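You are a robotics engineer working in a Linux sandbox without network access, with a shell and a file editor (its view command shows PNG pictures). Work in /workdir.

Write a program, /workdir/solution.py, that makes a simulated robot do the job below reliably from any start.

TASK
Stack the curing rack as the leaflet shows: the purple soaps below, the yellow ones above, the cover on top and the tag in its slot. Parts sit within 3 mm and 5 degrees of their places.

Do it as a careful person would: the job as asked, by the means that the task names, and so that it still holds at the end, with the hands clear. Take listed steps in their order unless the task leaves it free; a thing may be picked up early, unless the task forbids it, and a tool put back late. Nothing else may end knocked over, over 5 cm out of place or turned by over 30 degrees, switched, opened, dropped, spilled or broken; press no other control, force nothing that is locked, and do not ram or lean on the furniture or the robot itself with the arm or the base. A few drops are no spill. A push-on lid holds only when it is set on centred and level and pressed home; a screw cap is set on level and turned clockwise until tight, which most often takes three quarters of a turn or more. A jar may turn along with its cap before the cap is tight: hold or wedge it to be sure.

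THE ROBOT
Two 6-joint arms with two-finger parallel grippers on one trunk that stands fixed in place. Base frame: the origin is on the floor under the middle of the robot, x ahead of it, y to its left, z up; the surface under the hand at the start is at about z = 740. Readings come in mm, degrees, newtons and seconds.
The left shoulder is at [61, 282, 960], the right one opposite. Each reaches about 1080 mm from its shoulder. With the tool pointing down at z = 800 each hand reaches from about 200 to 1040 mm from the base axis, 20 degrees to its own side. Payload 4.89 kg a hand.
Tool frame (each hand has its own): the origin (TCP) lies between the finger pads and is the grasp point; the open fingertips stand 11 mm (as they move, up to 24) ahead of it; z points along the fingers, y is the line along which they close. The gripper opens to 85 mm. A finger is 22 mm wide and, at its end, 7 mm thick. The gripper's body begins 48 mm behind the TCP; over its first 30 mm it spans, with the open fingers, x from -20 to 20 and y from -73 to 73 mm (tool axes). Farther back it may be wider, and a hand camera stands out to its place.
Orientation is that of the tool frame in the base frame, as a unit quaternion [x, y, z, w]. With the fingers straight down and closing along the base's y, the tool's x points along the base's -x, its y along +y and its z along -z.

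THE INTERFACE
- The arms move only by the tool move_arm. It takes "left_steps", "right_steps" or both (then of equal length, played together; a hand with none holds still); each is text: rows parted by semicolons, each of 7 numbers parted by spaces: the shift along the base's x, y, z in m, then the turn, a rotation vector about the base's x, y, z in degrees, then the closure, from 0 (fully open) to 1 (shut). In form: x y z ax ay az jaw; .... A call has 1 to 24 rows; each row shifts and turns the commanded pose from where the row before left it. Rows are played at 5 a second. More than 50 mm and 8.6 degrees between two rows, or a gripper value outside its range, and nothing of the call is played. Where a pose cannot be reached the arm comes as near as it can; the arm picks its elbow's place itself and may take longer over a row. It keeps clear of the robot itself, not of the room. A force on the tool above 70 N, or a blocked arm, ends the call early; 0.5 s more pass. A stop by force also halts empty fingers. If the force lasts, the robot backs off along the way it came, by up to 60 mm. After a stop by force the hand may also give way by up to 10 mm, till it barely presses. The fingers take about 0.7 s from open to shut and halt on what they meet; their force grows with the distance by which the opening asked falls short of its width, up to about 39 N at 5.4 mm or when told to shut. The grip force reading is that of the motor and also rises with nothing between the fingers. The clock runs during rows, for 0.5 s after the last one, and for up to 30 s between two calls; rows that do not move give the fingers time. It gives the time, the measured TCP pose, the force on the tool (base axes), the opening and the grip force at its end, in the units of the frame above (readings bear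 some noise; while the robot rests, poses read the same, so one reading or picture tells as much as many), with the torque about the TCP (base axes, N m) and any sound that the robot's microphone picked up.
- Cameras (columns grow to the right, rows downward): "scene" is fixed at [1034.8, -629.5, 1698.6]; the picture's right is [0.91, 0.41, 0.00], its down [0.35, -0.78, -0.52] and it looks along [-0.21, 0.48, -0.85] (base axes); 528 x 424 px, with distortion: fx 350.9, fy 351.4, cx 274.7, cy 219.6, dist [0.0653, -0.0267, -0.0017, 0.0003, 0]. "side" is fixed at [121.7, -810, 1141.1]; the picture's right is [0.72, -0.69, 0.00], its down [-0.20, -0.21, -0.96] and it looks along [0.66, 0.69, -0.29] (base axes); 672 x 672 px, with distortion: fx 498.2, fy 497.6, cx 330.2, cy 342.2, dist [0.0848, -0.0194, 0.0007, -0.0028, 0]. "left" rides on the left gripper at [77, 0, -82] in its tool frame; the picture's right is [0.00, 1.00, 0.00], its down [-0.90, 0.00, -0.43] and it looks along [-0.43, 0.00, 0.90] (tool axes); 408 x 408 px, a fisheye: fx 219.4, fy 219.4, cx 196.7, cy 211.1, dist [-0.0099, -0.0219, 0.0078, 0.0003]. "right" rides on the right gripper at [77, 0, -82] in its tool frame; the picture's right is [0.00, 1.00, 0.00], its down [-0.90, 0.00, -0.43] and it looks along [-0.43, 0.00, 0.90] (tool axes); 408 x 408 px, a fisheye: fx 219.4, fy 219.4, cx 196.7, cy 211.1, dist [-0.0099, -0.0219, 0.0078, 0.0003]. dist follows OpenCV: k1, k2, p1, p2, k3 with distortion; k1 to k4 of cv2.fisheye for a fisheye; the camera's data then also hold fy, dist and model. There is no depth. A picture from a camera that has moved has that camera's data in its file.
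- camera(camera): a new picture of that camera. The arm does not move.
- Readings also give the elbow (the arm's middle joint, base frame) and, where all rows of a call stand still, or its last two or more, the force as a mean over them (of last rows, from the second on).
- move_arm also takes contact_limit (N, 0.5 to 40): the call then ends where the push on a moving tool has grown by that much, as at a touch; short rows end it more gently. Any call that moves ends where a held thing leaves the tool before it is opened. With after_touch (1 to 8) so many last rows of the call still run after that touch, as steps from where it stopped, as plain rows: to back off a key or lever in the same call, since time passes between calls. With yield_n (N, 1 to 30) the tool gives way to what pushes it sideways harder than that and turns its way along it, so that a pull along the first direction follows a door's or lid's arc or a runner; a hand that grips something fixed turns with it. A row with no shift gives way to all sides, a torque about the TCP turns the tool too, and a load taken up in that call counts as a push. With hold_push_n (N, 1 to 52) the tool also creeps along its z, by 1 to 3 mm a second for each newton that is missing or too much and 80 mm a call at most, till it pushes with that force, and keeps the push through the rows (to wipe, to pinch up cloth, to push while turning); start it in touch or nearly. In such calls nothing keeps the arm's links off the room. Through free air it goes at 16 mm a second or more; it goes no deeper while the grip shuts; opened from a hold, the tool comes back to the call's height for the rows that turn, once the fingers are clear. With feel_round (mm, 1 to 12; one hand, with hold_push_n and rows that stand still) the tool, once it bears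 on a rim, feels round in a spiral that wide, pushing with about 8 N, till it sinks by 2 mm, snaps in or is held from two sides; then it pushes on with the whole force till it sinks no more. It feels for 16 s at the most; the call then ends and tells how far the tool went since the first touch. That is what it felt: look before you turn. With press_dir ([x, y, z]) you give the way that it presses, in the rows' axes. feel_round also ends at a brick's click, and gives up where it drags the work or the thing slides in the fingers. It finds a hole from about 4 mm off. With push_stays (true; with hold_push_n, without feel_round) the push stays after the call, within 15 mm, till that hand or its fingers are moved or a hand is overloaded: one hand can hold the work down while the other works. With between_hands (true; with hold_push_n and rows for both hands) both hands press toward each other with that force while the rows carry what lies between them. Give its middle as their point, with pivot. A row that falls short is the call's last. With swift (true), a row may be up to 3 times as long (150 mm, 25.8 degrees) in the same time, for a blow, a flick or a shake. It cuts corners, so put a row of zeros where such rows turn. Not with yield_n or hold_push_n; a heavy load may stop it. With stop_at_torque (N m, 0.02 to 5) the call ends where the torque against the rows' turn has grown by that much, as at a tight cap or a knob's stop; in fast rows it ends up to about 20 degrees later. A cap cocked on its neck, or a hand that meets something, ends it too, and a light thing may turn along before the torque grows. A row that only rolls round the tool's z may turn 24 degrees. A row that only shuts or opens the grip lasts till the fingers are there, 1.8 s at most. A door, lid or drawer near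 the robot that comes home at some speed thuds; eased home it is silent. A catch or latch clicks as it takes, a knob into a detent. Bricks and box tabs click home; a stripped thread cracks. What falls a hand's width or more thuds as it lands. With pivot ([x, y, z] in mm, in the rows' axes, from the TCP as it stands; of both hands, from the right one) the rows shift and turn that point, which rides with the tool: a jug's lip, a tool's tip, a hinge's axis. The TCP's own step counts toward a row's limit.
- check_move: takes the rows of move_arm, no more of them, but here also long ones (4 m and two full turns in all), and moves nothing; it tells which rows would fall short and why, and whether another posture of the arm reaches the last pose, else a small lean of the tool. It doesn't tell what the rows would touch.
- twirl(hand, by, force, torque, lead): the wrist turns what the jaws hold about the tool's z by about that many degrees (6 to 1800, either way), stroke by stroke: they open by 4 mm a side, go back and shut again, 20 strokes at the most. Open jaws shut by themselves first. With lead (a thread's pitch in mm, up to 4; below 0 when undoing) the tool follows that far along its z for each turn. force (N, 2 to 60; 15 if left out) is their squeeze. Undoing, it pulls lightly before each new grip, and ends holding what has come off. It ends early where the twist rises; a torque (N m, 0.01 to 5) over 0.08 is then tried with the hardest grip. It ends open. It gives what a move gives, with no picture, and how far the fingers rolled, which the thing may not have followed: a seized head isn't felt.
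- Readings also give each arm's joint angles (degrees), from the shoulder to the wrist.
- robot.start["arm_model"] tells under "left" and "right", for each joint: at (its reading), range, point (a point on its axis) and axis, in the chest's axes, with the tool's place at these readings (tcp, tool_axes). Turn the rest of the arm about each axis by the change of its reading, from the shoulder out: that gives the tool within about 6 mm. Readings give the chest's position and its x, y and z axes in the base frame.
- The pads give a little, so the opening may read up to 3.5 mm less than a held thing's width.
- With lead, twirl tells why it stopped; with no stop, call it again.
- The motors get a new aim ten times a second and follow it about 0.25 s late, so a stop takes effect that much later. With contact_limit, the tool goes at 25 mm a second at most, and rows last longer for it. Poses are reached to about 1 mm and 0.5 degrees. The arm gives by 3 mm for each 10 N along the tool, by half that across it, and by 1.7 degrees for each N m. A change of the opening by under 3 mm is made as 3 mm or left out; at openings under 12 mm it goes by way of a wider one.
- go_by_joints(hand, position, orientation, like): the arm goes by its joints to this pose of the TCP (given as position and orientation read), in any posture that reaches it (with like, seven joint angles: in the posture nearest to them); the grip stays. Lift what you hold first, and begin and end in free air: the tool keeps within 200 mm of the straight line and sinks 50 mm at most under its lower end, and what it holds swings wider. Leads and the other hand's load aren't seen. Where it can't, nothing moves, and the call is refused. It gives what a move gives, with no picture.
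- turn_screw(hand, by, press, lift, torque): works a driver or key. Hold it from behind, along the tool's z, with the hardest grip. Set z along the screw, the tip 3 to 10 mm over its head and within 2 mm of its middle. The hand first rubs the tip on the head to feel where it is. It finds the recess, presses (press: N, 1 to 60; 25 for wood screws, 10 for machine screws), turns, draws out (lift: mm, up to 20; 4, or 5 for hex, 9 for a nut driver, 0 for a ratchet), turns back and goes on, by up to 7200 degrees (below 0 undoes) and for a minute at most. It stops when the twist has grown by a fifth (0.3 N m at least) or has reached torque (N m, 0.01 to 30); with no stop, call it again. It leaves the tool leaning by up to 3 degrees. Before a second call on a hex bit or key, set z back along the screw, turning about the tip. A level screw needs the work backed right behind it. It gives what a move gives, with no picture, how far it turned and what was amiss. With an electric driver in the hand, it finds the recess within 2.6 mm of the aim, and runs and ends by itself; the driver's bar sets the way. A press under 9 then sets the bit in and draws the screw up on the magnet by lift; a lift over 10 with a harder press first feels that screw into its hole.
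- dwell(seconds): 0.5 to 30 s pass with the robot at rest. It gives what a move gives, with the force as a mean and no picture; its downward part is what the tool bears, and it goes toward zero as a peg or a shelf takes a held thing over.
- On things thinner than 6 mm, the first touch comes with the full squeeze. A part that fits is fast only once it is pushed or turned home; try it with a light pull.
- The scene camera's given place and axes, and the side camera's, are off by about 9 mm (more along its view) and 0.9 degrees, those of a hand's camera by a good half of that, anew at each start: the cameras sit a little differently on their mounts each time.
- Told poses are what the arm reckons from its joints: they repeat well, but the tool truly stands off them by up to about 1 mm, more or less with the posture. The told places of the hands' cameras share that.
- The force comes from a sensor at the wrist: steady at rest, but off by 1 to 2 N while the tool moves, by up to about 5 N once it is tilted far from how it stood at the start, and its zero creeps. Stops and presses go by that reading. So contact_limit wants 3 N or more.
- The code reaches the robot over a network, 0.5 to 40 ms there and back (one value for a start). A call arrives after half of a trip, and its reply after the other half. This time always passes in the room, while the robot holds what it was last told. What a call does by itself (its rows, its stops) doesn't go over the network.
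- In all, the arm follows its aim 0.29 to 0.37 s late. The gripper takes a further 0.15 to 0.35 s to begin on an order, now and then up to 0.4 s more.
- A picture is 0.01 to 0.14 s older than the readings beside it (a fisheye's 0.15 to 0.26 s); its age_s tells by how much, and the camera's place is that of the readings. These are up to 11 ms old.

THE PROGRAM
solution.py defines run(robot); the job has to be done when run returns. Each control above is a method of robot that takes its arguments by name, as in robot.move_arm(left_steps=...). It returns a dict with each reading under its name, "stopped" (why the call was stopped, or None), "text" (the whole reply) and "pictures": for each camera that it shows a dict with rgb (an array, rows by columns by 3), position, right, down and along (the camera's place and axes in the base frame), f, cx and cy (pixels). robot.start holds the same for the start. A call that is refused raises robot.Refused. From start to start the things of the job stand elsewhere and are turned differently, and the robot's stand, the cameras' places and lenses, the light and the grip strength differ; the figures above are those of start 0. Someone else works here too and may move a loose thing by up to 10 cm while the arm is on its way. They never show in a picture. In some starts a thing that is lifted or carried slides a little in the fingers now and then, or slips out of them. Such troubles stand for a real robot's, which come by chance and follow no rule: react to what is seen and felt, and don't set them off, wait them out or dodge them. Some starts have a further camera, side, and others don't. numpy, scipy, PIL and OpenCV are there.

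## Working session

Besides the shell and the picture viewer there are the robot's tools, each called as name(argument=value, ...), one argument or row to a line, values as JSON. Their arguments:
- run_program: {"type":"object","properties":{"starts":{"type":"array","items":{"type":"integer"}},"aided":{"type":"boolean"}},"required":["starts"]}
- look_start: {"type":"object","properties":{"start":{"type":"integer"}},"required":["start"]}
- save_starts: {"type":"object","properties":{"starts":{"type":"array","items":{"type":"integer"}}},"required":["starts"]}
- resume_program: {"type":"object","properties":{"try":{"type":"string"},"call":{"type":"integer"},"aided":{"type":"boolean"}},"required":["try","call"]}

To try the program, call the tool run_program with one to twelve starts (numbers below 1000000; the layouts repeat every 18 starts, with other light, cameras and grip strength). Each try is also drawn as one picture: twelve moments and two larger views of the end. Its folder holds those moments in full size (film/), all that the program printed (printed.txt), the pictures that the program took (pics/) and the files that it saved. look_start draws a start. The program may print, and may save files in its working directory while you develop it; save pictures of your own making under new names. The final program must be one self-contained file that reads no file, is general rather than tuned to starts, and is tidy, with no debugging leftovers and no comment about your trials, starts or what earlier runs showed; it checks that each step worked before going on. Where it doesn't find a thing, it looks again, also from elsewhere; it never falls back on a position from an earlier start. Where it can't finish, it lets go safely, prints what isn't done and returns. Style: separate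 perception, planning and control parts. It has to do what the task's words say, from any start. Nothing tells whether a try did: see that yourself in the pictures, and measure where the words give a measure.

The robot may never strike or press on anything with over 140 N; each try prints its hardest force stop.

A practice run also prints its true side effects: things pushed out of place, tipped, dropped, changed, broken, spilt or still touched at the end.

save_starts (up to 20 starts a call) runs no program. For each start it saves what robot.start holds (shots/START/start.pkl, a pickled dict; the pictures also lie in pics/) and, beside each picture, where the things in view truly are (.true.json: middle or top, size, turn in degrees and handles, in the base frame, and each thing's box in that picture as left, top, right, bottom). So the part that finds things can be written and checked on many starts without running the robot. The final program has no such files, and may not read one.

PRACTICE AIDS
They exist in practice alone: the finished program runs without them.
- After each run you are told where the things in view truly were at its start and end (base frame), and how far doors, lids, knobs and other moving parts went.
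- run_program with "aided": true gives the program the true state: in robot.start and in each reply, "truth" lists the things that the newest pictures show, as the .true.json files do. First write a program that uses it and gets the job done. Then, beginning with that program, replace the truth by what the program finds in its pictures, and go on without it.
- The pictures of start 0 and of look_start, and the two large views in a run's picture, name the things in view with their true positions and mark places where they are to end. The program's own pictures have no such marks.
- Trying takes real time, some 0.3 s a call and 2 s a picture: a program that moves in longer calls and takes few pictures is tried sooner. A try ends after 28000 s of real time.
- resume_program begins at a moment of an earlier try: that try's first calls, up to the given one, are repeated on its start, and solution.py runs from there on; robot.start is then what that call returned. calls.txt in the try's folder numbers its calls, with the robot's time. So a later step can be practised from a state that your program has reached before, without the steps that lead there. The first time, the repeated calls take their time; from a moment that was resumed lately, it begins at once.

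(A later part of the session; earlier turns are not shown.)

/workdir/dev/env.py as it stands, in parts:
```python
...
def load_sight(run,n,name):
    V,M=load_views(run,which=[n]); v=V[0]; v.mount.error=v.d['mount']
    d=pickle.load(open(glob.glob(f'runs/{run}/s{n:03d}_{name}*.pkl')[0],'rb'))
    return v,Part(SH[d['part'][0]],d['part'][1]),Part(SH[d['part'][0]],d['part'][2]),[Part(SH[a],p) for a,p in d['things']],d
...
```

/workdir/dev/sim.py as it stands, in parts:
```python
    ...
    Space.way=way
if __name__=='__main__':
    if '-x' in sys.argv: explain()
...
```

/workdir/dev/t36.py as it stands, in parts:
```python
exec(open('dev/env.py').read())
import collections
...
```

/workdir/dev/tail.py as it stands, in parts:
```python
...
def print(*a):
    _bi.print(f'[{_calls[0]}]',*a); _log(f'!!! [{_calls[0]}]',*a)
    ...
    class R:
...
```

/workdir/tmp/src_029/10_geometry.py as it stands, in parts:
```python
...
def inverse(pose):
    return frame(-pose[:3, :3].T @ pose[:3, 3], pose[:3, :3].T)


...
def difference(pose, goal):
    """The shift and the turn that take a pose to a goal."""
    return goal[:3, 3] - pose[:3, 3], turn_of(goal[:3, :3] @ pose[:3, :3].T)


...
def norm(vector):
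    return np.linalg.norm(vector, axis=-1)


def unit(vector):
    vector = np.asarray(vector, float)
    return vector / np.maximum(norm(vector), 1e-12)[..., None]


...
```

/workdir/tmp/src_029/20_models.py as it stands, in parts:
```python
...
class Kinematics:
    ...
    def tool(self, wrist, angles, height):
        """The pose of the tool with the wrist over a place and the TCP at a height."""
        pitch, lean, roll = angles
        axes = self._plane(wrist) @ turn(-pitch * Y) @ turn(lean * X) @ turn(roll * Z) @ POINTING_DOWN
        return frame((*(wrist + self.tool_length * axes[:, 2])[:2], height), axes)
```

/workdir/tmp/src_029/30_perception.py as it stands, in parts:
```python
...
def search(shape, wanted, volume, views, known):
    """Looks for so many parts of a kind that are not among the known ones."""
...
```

View /workdir/tmp/a.png

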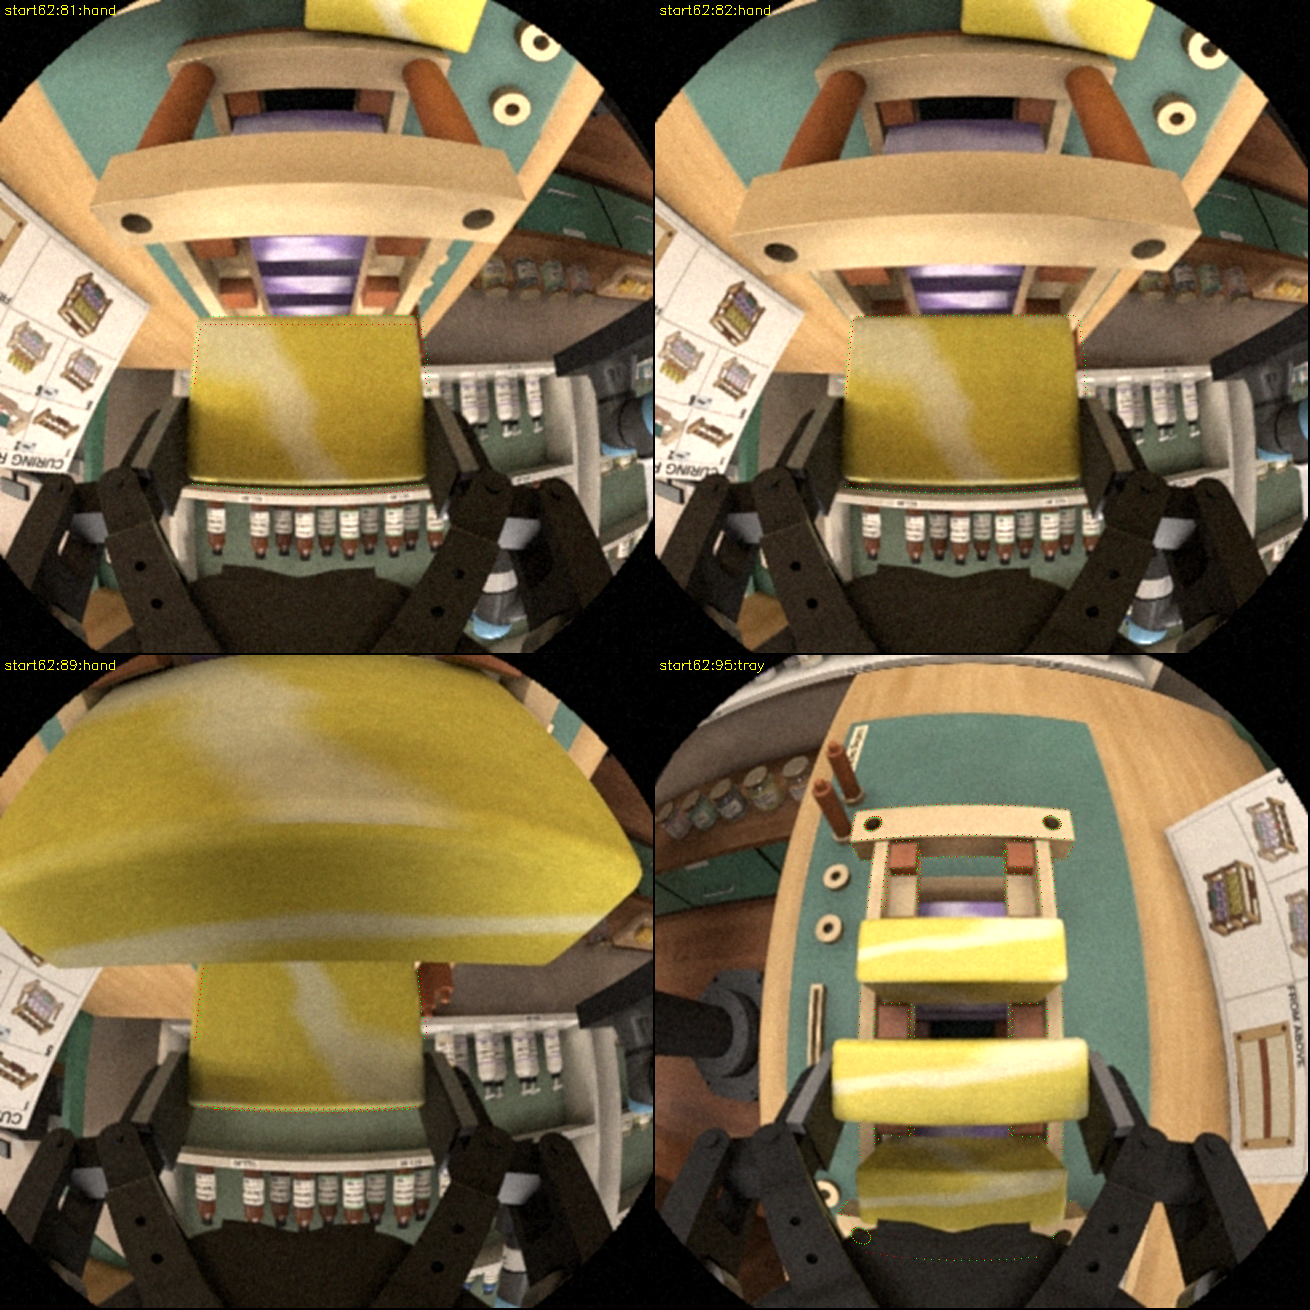

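```bash
cd /workdir && cat > dev/t37.py <<'E'
# for each seated soap with a SLID: true correction (from the final touch) against the applied one, in the soap's own frame
exec(open('dev/env.py').read())
import re
CASES=[]
for f in sorted(glob.glob('runs/019*/log.txt')+glob.glob('runs/02[0259]_*/log.txt')):
    run=f.split('/')[1]
    for blk in open(f).read().split('\nmove ')[1:]:
        lines=blk.split('\n'); m=re.search(r'(purple|yellow) soap \d (\w+) ([\d.]+) ',lines[0])
        if not m or 'True at' not in blk: continue
        ks=[int(k) for k in re.findall(r'v(\d+) hand',blk[:blk.index('True at')])]; tries=blk[:blk.index('True at')].count('lower')
        at=np.array(re.search(r'True at \[(.*?)\]',blk).group(1).split(),float)
        v,p0,_,_,_=load_sight(run,ks[0],'hand'); v2,_,p1,_,_=load_sight(run,ks[-1],'hand')
        g0,g1=inverse(v.tool)@p0.pose,inverse(v2.tool)@p1.pose; R=v2.tool[:3,:3]
        applied=R@(g1-g0)[:3,3]; true=applied-at*(0,tries>1,1)
        CASES.append((run,ks,float(m.group(3)),true,tries))
        if __name__=='__main__' and (norm(applied)>0 or tries>1 or abs(at[2])>2): print(run[4:],ks[0],m.group(3),'ray',unit(p1.position-v2.eye).round(1),'tries',tries,'applied',applied.round(1),'true y,z',true[1:].round(1),'swing',difference(g0,g1)[1][1].round(1))
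print(len(CASES))
E
python3 dev/t37.py
```

```text
start22 31 26.0 ray [ 0.6  0.1 -0.8] tries 1 applied [-0. -0.  0.] true y,z [-0.   0.1] swing 0.0
start22 36 26.0 ray [ 0.5  0.1 -0.8] tries 1 applied [-0.7 -0.1 -1.1] true y,z [-0.1  0. ] swing -0.6
start22 41 26.0 ray [ 0.5  0.1 -0.8] tries 1 applied [-0. -0.  0.] true y,z [-0.  -0.1] swing -0.0
start22 49 26.0 ray [ 0.5  0.1 -0.8] tries 1 applied [ 0. -0.  0.] true y,z [-0.  -0.2] swing -0.0
start22 79 26.0 ray [ 0.6  0.  -0.8] tries 1 applied [-0.3 -0.1 -6.8] true y,z [-0.1 -7.2] swing -0.8
start22 84 80.0 ray [-0.1  0.9 -0.5] tries 1 applied [ 0.  0. -0.] true y,z [ 0.  -0.5] swing 0.0
start22 89 80.0 ray [-0.1  0.1 -1. ] tries 2 applied [ 0.4 -2.8 -2.3] true y,z [-1.7 -2.6] swing 1.4
start22 116 80.0 ray [-0.1  1.  -0.3] tries 1 applied [ 0.1 -0.7 -3.3] true y,z [-0.7 -4.7] swing 4.6
start29 31 80.0 ray [-0.  -1.  -0.1] tries 1 applied [-0. -0.  0.] true y,z [-0.  -1.1] swing 0.0
start29 36 80.0 ray [ 0.  -0.3 -1. ] tries 1 applied [-0.   1.9  1.6] true y,z [ 1.9 -0.3] swing -0.7
start29 44 80.0 ray [-0.  -1.  -0.1] tries 1 applied [-0. -0.  0.] true y,z [-0.  -1.2] swing 0.0
start29 52 80.0 ray [-0.  -0.9 -0.3] tries 1 applied [0. 0. 0.] true y,z [ 0.  -1.1] swing -0.0
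start29 82 26.0 ray [ 0.7  0.  -0.7] tries 1 applied [-0.  0. -0.] true y,z [ 0.  -0.4] swing 0.0
start29 87 80.0 ray [ 0.   0.2 -1. ] tries 1 applied [ 0.  -1.4  0.1] true y,z [-1.4  0.9] swing 0.1
start29 92 80.0 ray [-0.   0.9 -0.5] tries 1 applied [-0.   2.4 -1.6] true y,z [ 2.4 -1.5] swing -2.4
start29 100 26.0 ray [ 0.9  0.  -0.5] tries 1 applied [ 0.  0. -0.] true y,z [ 0.  -0.3] swing 0.0
start18 70 26.0 ray [ 0.6  0.  -0.8] tries 1 applied [ 0. -0. -0.] true y,z [-0.  -1.5] swing 0.0
start18 75 26.0 ray [ 0.8  0.  -0.6] tries 1 applied [-0.  0. -0.] true y,z [ 0. -1.] swing -0.0
start18 96 80.0 ray [-0.  0. -1.] tries 1 applied [ 0. -0. -0.] true y,z [-0.  -0.2] swing 0.0
start18 104 26.0 ray [ 0.8 -0.  -0.7] tries 1 applied [-0. -0. -0.] true y,z [-0.  -1.3] swing -0.0
start20 27 26.0 ray [ 0.2  0.2 -0.9] tries 1 applied [ 0. -0.  0.] true y,z [-0.  -0.1] swing 0.0
start20 32 80.0 ray [-0.7  0.7 -0.2] tries 1 applied [-0.   0.1 -3.1] true y,z [ 0.1 -1.7] swing -0.7
start20 37 80.0 ray [-0.2  0.2 -1. ] tries 1 applied [-0. -0. -0.] true y,z [-0.  -0.2] swing -0.0
start20 45 80.0 ray [-0.2  0.2 -1. ] tries 1 applied [ 0. -0. -0.] true y,z [-0.   0.2] swing 0.0
start20 77 26.0 ray [ 0.4  0.4 -0.8] tries 1 applied [ 0. -0.  0.] true y,z [-0.   0.3] swing -0.0
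start20 82 80.0 ray [ 0.6 -0.6 -0.6] tries 1 applied [ 1.9 -1.9 -0.2] true y,z [-1.9 -0.3] swing 1.4
start20 87 80.0 ray [ 0.7 -0.7 -0.1] tries 1 applied [ 0.  0. -0.] true y,z [ 0.  -1.5] swing 0.0
start20 92 80.0 ray [ 0.2 -0.2 -1. ] tries 1 applied [-0. -0. -0.] true y,z [-0.  1.] swing 0.0
start23 31 80.0 ray [ 0.  -0.3 -0.9] tries 1 applied [-0.  0.  0.] true y,z [0.  0.2] swing 0.0
start23 39 80.0 ray [-0.  -1.  -0.2] tries 1 applied [ 0.  0. -0.] true y,z [ 0.  -0.8] swing 0.0
start23 55 80.0 ray [-0.   1.  -0.1] tries 1 applied [-0. -0. -0.] true y,z [-0.  -1.4] swing -0.0
start24 39 80.0 ray [-0.  -1.  -0.2] tries 1 applied [-0.  0.  0.] true y,z [ 0.  -0.2] swing -0.0
start24 47 26.0 ray [ 0.8 -0.  -0.6] tries 1 applied [ 0.  0. -0.] true y,z [0.  0.1] swing -0.0
start37 32 26.0 ray [ 0.8 -0.1 -0.6] tries 1 applied [ 1.9 -0.   0.2] true y,z [-0. -1.] swing 1.3
start37 37 80.0 ray [ 0.1 -0.2 -1. ] tries 1 applied [-0.  0. -0.] true y,z [0.  0.1] swing 0.0
start37 42 80.0 ray [ 0.1 -0.2 -1. ] tries 1 applied [ 0.   0.6 -0.2] true y,z [0.6 0.4] swing 2.9
start37 50 80.0 ray [-0.1 -0.9 -0.4] tries 1 applied [0. 0. 0.] true y,z [ 0.  -0.8] swing 0.0
start37 83 26.0 ray [ 0.7  0.  -0.7] tries 1 applied [-0.  0. -0.] true y,z [0.  0.4] swing -0.0
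start37 88 80.0 ray [-0.   0.8 -0.6] tries 1 applied [-0.  0. -0.] true y,z [0.  0.5] swing -0.0
start37 108 80.0 ray [-0.   0.9 -0.4] tries 1 applied [ 0.  -0.8 -3.3] true y,z [-0.8 -3.2] swing -1.9
start37 116 26.0 ray [ 0.8  0.  -0.6] tries 1 applied [ 0. -0.  0.] true y,z [-0.  -0.5] swing 0.0
start39 31 26.0 ray [ 0.8  0.  -0.6] tries 1 applied [-0.  0.  0.] true y,z [0.  0.2] swing -0.0
start39 36 26.0 ray [ 0.8  0.  -0.6] tries 1 applied [-0.  0. -0.] true y,z [0.  0.1] swing 0.0
start39 41 80.0 ray [-0.  -0.1 -1. ] tries 1 applied [-0.  0.  0.] true y,z [ 0.  -1.1] swing -0.0
start39 49 80.0 ray [ 0.  -0.9 -0.3] tries 1 applied [ 0.  0. -0.] true y,z [ 0.  -0.8] swing 0.0
start25 46 80.0 ray [-0.1 -0.9 -0.5] tries 1 applied [0. 0. 0.] true y,z [ 0.  -0.5] swing 0.0
start25 78 80.0 ray [ 0.   1.  -0.1] tries 1 applied [ 0. -0.  0.] true y,z [-0.  -1.2] swing -0.0
start25 83 80.0 ray [ 0.   1.  -0.2] tries 1 applied [ 0.  0. -0.] true y,z [ 0.  -1.8] swing -0.0
start26 31 26.0 ray [ 0.5 -0.  -0.8] tries 1 applied [-0. -0. -0.] true y,z [-0.   0.9] swing -0.0
start26 36 80.0 ray [-0.   0.1 -1. ] tries 12 applied [ 0.   1.1 -1.4] true y,z [-1.7 -2.8] swing 1.4
start26 43 80.0 ray [-0.  -0.9 -0.4] tries 1 applied [ 0.  -0.2 -1.8] true y,z [-0.2 -1.3] swing -0.7
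start26 83 80.0 ray [ 0.   1.  -0.2] tries 1 applied [ 0.   0.  -2.2] true y,z [ 0.  -2.8] swing -0.7
start27 32 26.0 ray [ 0.6  0.  -0.8] tries 1 applied [ 0. -0. -0.] true y,z [-0.  -0.1] swing -0.0
start27 40 80.0 ray [ 0.  -1.  -0.1] tries 1 applied [0. 0. 0.] true y,z [ 0.  -1.1] swing 0.0
start42 36 80.0 ray [ 0.  -0.3 -1. ] tries 1 applied [0.  1.  0.4] true y,z [ 1.  -2.6] swing 1.3
start42 52 80.0 ray [-0.1 -0.9 -0.4] tries 1 applied [0. 0. 0.] true y,z [ 0. -1.] swing 0.0
start42 88 26.0 ray [ 0.7 -0.  -0.7] tries 1 applied [ 0. -0.  0.] true y,z [-0.  -0.1] swing 0.0
start42 93 80.0 ray [ 0.   0.8 -0.6] tries 1 applied [ 0. -0.  0.] true y,z [-0.   0.3] swing -0.0
start42 98 80.0 ray [-0.   0.2 -1. ] tries 1 applied [0. 0. 0.] true y,z [0.  1.1] swing -0.0
start42 106 26.0 ray [ 0.7 -0.  -0.7] tries 1 applied [0. 0. 0.] true y,z [ 0.  -0.1] swing 0.0
start43 60 26.0 ray [ 0.6 -0.  -0.8] tries 1 applied [-0. -0.  0.] true y,z [-0.  -0.2] swing 0.0
start43 78 80.0 ray [-0.  -0.9 -0.4] tries 1 applied [-0.   0.1 -2.1] true y,z [ 0.1 -1.8] swing -0.3
start43 110 80.0 ray [ 0.   1.  -0.1] tries 1 applied [ 0.  -1.3 -1.6] true y,z [-1.3 -2.5] swing 0.4
start43 115 80.0 ray [ 0.   1.  -0.2] tries 1 applied [0. 0. 0.] true y,z [0.  0.3] swing -0.0
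start44 31 26.0 ray [ 0.6  0.  -0.8] tries 1 applied [-0. -0.  0.] true y,z [-0.  -0.2] swing 0.0
start44 36 80.0 ray [ 0.   0.1 -1. ] tries 1 applied [ 0.  -0.7 -2.7] true y,z [-0.7 -1.8] swing -1.0
start44 41 80.0 ray [ 0.  -0.9 -0.4] tries 1 applied [-0.  0.  0.] true y,z [ 0. -1.] swing 0.0
start44 81 80.0 ray [-0.   1.  -0.1] tries 1 applied [ 0.   3.  -2.5] true y,z [ 3.  -2.2] swing -0.1
start44 110 80.0 ray [-0.  -0.1 -1. ] tries 1 applied [-0.  0. -0.] true y,z [0. 0.] swing -0.0
start45 36 80.0 ray [ 0.   0.2 -1. ] tries 9 applied [-0. -0. -0.] true y,z [-1.2 -3.5] swing 0.0
start45 54 26.0 ray [ 0.8 -0.  -0.6] tries 1 applied [-0.  0. -0.] true y,z [ 0.  -0.2] swing -0.0
start45 86 26.0 ray [ 0.6 -0.  -0.8] tries 1 applied [-0.  0.  0.] true y,z [0. 1.] swing -0.0
start45 91 80.0 ray [-0.   0.8 -0.6] tries 1 applied [ 0. -0. -0.] true y,z [-0.   0.5] swing 0.0
start45 124 80.0 ray [ 0.   0.1 -1. ] tries 1 applied [ 0. -0.  0.] true y,z [-0.   1.5] swing 0.0
start45 160 26.0 ray [ 0.8  0.  -0.7] tries 1 applied [-0.  0.  0.] true y,z [ 0.  -0.3] swing -0.0
start45 220 26.0 ray [ 0.5  0.  -0.8] tries 1 applied [0. 0. 0.] true y,z [ 0.  -0.9] swing 0.0
start45 241 26.0 ray [ 0.5  0.  -0.8] tries 1 applied [-0. -0.  0.] true y,z [-0.   1.4] swing 0.0
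start45 260 26.0 ray [ 0.5 -0.  -0.8] tries 1 applied [ 0. -0. -0.] true y,z [-0.  -0.8] swing -0.0
start46 39 80.0 ray [-0.  -1.  -0.2] tries 1 applied [ 0. -0.  0.] true y,z [-0.   0.2] swing 0.0
start46 55 26.0 ray [ 0.6 -0.  -0.8] tries 1 applied [ 0. -0. -0.] true y,z [-0.  -0.2] swing -0.0
start46 103 80.0 ray [ 0.   1.  -0.2] tries 1 applied [-0.  0. -0.] true y,z [ 0. -0.] swing -0.0
start46 108 80.0 ray [-0.   0.1 -1. ] tries 1 applied [ 0. -4. -3.] true y,z [-4.  -2.6] swing -0.9
start46 113 80.0 ray [ 0.   0.9 -0.4] tries 1 applied [-0.  -1.  -2.6] true y,z [-1.  -2.9] swing -1.8
start46 121 26.0 ray [ 0.8  0.  -0.6] tries 1 applied [-0.2 -0.   0.4] true y,z [-0. -1.] swing 1.1
start48 32 26.0 ray [ 0.6 -0.  -0.8] tries 1 applied [ 0.  0. -0.] true y,z [0. 0.] swing 0.0
start48 42 80.0 ray [ 0.   0.1 -1. ] tries 1 applied [ 0.   0.9 -1.4] true y,z [0.9 0.7] swing 1.2
start48 50 80.0 ray [-0.  -0.9 -0.5] tries 1 applied [ 0.  0. -0.] true y,z [ 0.  -0.7] swing 0.0
start48 98 80.0 ray [-0.   0.2 -1. ] tries 1 applied [-0.  -1.3 -0.5] true y,z [-1.3 -0.8] swing 0.0
start48 103 80.0 ray [ 0.   0.1 -1. ] tries 1 applied [-0.  -1.8 -0.1] true y,z [-1.8 -0.5] swing -0.3
start48 108 80.0 ray [-0.   0.9 -0.4] tries 4 applied [ 0.   0.5 -2.5] true y,z [-2.3 -3.2] swing -2.3
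start48 114 80.0 ray [-0.   0.9 -0.4] tries 1 applied [ 0.   0.  -2.4] true y,z [ 0.  -2.8] swing -1.7
start49 32 80.0 ray [ 0.1 -1.  -0.2] tries 1 applied [-0. -0.  0.] true y,z [-0.  -0.8] swing -0.0
start49 37 80.0 ray [ 0.1 -1.  -0.2] tries 1 applied [-0.  0. -0.] true y,z [ 0.  -1.1] swing -0.0
start49 45 80.0 ray [ 0.1 -0.9 -0.4] tries 1 applied [ 0.  0. -0.] true y,z [ 0.  -0.5] swing 0.0
start49 53 26.0 ray [ 0.5  0.  -0.8] tries 1 applied [ 0.  0. -0.] true y,z [ 0.  -0.5] swing 0.0
start49 120 80.0 ray [-0.   0.1 -1. ] tries 1 applied [ 0.  -1.3 -1.2] true y,z [-1.3 -1.1] swing -0.0
start49 125 80.0 ray [-0.  -0.2 -1. ] tries 1 applied [ 0.  -1.2 -2.5] true y,z [-1.2 -2.4] swing -3.3
start36 31 26.0 ray [ 0.6 -0.  -0.8] tries 1 applied [-0. -0.  0.] true y,z [-0.  -0.5] swing 0.0
start36 36 26.0 ray [ 0.5 -0.  -0.8] tries 1 applied [-0. -0.  0.] true y,z [-0.   0.1] swing -0.0
start36 41 80.0 ray [ 0.  0. -1.] tries 1 applied [-0.  -4.1 -7.3] true y,z [-4.1 -6.5] swing -0.1
start36 81 26.0 ray [ 0.6 -0.  -0.8] tries 1 applied [-0.  0. -0.] true y,z [ 0.  -0.4] swing 0.0
start36 86 80.0 ray [-0.   0.1 -1. ] tries 1 applied [-0.  -0.9 -1.6] true y,z [-0.9 -0.9] swing 0.0
start36 91 80.0 ray [ 0.   0.9 -0.3] tries 1 applied [-0.  -0.5 -1.7] true y,z [-0.5 -1.6] swing -1.4
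start36 96 80.0 ray [ 0.   0.9 -0.4] tries 3 applied [-0.  -0.3  0.5] true y,z [ 3.6 -1.6] swing 3.5
start41 47 80.0 ray [-0.1 -0.9 -0.4] tries 1 applied [-0.  0.  0.] true y,z [ 0.  -0.5] swing -0.0
start41 55 80.0 ray [ 0.   1.  -0.1] tries 1 applied [-0.   0.8 -1.3] true y,z [ 0.8 -2.1] swing 0.0
start41 105 80.0 ray [ 0.   0.2 -1. ] tries 1 applied [-0.  -2.1 -1.7] true y,z [-2.1  0. ] swing -0.7
start41 110 80.0 ray [ 0.   0.9 -0.3] tries 1 applied [-0.  -0.5 -2.4] true y,z [-0.5 -2.6] swing -0.1
start41 118 80.0 ray [ 0.   0.9 -0.4] tries 1 applied [ 0.   0.3 -2.9] true y,z [ 0.3 -3.1] swing -0.3
start50 31 26.0 ray [ 0.5  0.  -0.8] tries 1 applied [-0.  0. -0.] true y,z [ 0.  -0.1] swing 0.0
start50 36 26.0 ray [ 0.6  0.  -0.8] tries 1 applied [ 0.  0. -0.] true y,z [0.  0.2] swing 0.0
start50 41 26.0 ray [ 0.5  0.  -0.9] tries 1 applied [-0.  0.  0.] true y,z [ 0.  -0.1] swing -0.0
start50 46 26.0 ray [ 0.5  0.  -0.9] tries 1 applied [ 0. -0.  0.] true y,z [-0.   0.1] swing -0.0
start50 78 26.0 ray [ 0.6 -0.  -0.8] tries 1 applied [-0. -0. -0.] true y,z [-0.  -0.6] swing 0.0
start50 83 80.0 ray [ 0.   0.1 -1. ] tries 1 applied [ 0.   0.  -3.5] true y,z [ 0. -3.] swing -1.5
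start50 88 80.0 ray [ 0.   0.1 -1. ] tries 1 applied [-0.  0. -0.] true y,z [ 0.  -0.7] swing 0.0
start51 32 26.0 ray [ 0.6  0.1 -0.8] tries 1 applied [-0. -0. -0.] true y,z [-0.  -0.1] swing 0.0
start51 42 26.0 ray [ 0.5  0.1 -0.8] tries 1 applied [-1.4 -0.   1. ] true y,z [-0.   0.7] swing -1.1
start51 83 26.0 ray [ 0.6 -0.  -0.8] tries 1 applied [ 0.  0. -0.] true y,z [ 0.  -0.2] swing 0.0
start51 88 26.0 ray [ 0.8 -0.  -0.6] tries 1 applied [0. 0. 0.] true y,z [ 0.  -0.1] swing 0.0
start51 93 80.0 ray [-0.   0.9 -0.4] tries 1 applied [-0.  0.  0.] true y,z [ 0.  -0.7] swing 0.0
start51 101 26.0 ray [ 0.8  0.1 -0.6] tries 1 applied [ 0.  0. -0.] true y,z [ 0.  -0.4] swing -0.0
start52 36 80.0 ray [ 0.  -1.  -0.2] tries 1 applied [ 0. -0. -0.] true y,z [-0.  -0.6] swing 0.0
start52 44 26.0 ray [ 0.6  0.  -0.8] tries 1 applied [-0.  0. -0.] true y,z [ 0.  -0.4] swing -0.0
start52 52 26.0 ray [ 0.6  0.  -0.8] tries 1 applied [-0.  0.  0.] true y,z [0.  0.2] swing -0.0
start52 84 80.0 ray [-0.   1.  -0.1] tries 1 applied [-0.  -0.6 -1.5] true y,z [-0.6 -1.8] swing -0.0
start52 89 80.0 ray [-0.   0.9 -0.3] tries 2 applied [-0.  0. -0.] true y,z [-0.9 -1. ] swing 0.0
start52 95 80.0 ray [-0.   0.1 -1. ] tries 1 applied [0. 0. 0.] true y,z [0.  0.2] swing -0.0
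start52 100 80.0 ray [-0.   0.9 -0.4] tries 1 applied [-0.  -0.9 -2.3] true y,z [-0.9 -2.6] swing -1.0
start53 31 26.0 ray [ 0.6  0.  -0.8] tries 1 applied [-0. -0. -0.] true y,z [-0.   0.9] swing -0.0
start53 36 80.0 ray [-0.   0.2 -1. ] tries 5 applied [0. 0. 0.] true y,z [ 0.1 -2.9] swing -0.0
start53 48 80.0 ray [-0.   0.2 -1. ] tries 1 applied [-0.   1.5 -1.6] true y,z [ 1.5 -0.3] swing -0.1
start53 82 26.0 ray [ 0.5 -0.  -0.8] tries 1 applied [ 0. -0. -0.] true y,z [-0.  -0.4] swing 0.0
start53 87 80.0 ray [ 0.   0.9 -0.3] tries 1 applied [ 0.  0. -0.] true y,z [ 0.  -0.7] swing -0.0
start53 95 80.0 ray [ 0.   0.8 -0.6] tries 1 applied [ 0. -0.  0.] true y,z [-0.  -0.3] swing 0.0
start53 103 80.0 ray [ 0.  -1.  -0.3] tries 1 applied [-0. -0.  0.] true y,z [-0. -1.] swing 0.0
start55 31 26.0 ray [ 0.8 -0.  -0.6] tries 1 applied [1.8 0.  0.2] true y,z [ 0.  -1.2] swing 1.3
start55 36 80.0 ray [-0.  -1.  -0.1] tries 1 applied [0. 0. 0.] true y,z [ 0.  -1.9] swing -0.0
start55 52 80.0 ray [ 0.   1.  -0.3] tries 4 applied [-0.   2.6 -3.1] true y,z [-0.2 -3. ] swing -0.2
start55 85 26.0 ray [ 0.5 -0.  -0.8] tries 1 applied [-0.  0. -0.] true y,z [0.  0.9] swing -0.0
start55 90 80.0 ray [ 0.1  0.8 -0.6] tries 1 applied [-0. -0. -0.] true y,z [-0.   0.2] swing -0.0
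start55 95 80.0 ray [ 0.1  0.9 -0.4] tries 1 applied [-0.  -1.3 -1.3] true y,z [-1.3 -1.3] swing -0.2
start55 103 26.0 ray [ 0.7 -0.  -0.7] tries 1 applied [0. 0. 0.] true y,z [ 0.  -0.7] swing 0.0
start57 32 26.0 ray [ 0.8 -0.  -0.6] tries 1 applied [0. 0. 0.] true y,z [ 0.  -0.2] swing -0.0
start57 37 26.0 ray [ 0.8 -0.  -0.6] tries 1 applied [-0. -0.  0.] true y,z [-0.  -0.3] swing -0.0
start57 42 80.0 ray [-0.  -0.9 -0.5] tries 1 applied [-0.  -1.1 -0.9] true y,z [-1.1 -1.4] swing -7.5
start57 53 26.0 ray [ 0.9 -0.  -0.5] tries 1 applied [-0. -0.  0.] true y,z [-0.  0.] swing -0.0
start57 101 80.0 ray [ 0.   0.8 -0.6] tries 1 applied [ 0.  0. -0.] true y,z [0.  1.2] swing -0.0
start57 106 80.0 ray [-0.   0.1 -1. ] tries 1 applied [ 0.   5.2 -2.5] true y,z [ 5.2 -2.5] swing -0.0
start57 111 80.0 ray [ 0.   0.9 -0.3] tries 1 applied [ 0.   1.7 -2. ] true y,z [ 1.7 -2.5] swing -1.7
start57 116 80.0 ray [ 0.   0.9 -0.4] tries 1 applied [ 0.   1.6 -1.2] true y,z [ 1.6 -1.4] swing -1.7
start62 36 80.0 ray [-0.   0.1 -1. ] tries 1 applied [ 0.  -1.5 -0.7] true y,z [-1.5  1.1] swing -2.0
start62 41 80.0 ray [ 0.  -0.9 -0.4] tries 1 applied [ 0.  -0.1 -1.8] true y,z [-0.1 -2.5] swing 0.4
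start62 49 80.0 ray [ 0.   1.  -0.1] tries 1 applied [-0.  0. -0.] true y,z [ 0.  -1.3] swing -0.0
start62 81 80.0 ray [ 0.   1.  -0.1] tries 6 applied [-0.  -5.4 -0.8] true y,z [-1.  -3.6] swing 0.1
start62 88 80.0 ray [ 0.   1.  -0.2] tries 4 applied [-0.   3.3 -0.3] true y,z [-0.6 -1.2] swing -0.7
start62 94 80.0 ray [-0.  -0.1 -1. ] tries 1 applied [ 0.  -1.7 -0.7] true y,z [-1.7 -0.6] swing 0.0
192
```

```bash
cd /workdir; ls; wc -l src/*.py solution.py; ls runs | tail -20
```

```text
dev
pics
runs
shots
solution.py
src
start0
tmp
    24 src/00_head.py
   150 src/10_geometry.py
   384 src/20_models.py
   580 src/30_perception.py
   440 src/40_planning.py
   171 src/50_control.py
   314 src/60_job.py
  2163 solution.py
  4226 total
022_start42
024_start20
025_start43
025_start44
025_start45
025_start46
025_start48
025_start49
026_start46
027_start46
028_start46
029_start36
029_start41
029_start50
029_start51
029_start52
029_start53
029_start55
029_start57
029_start62
```

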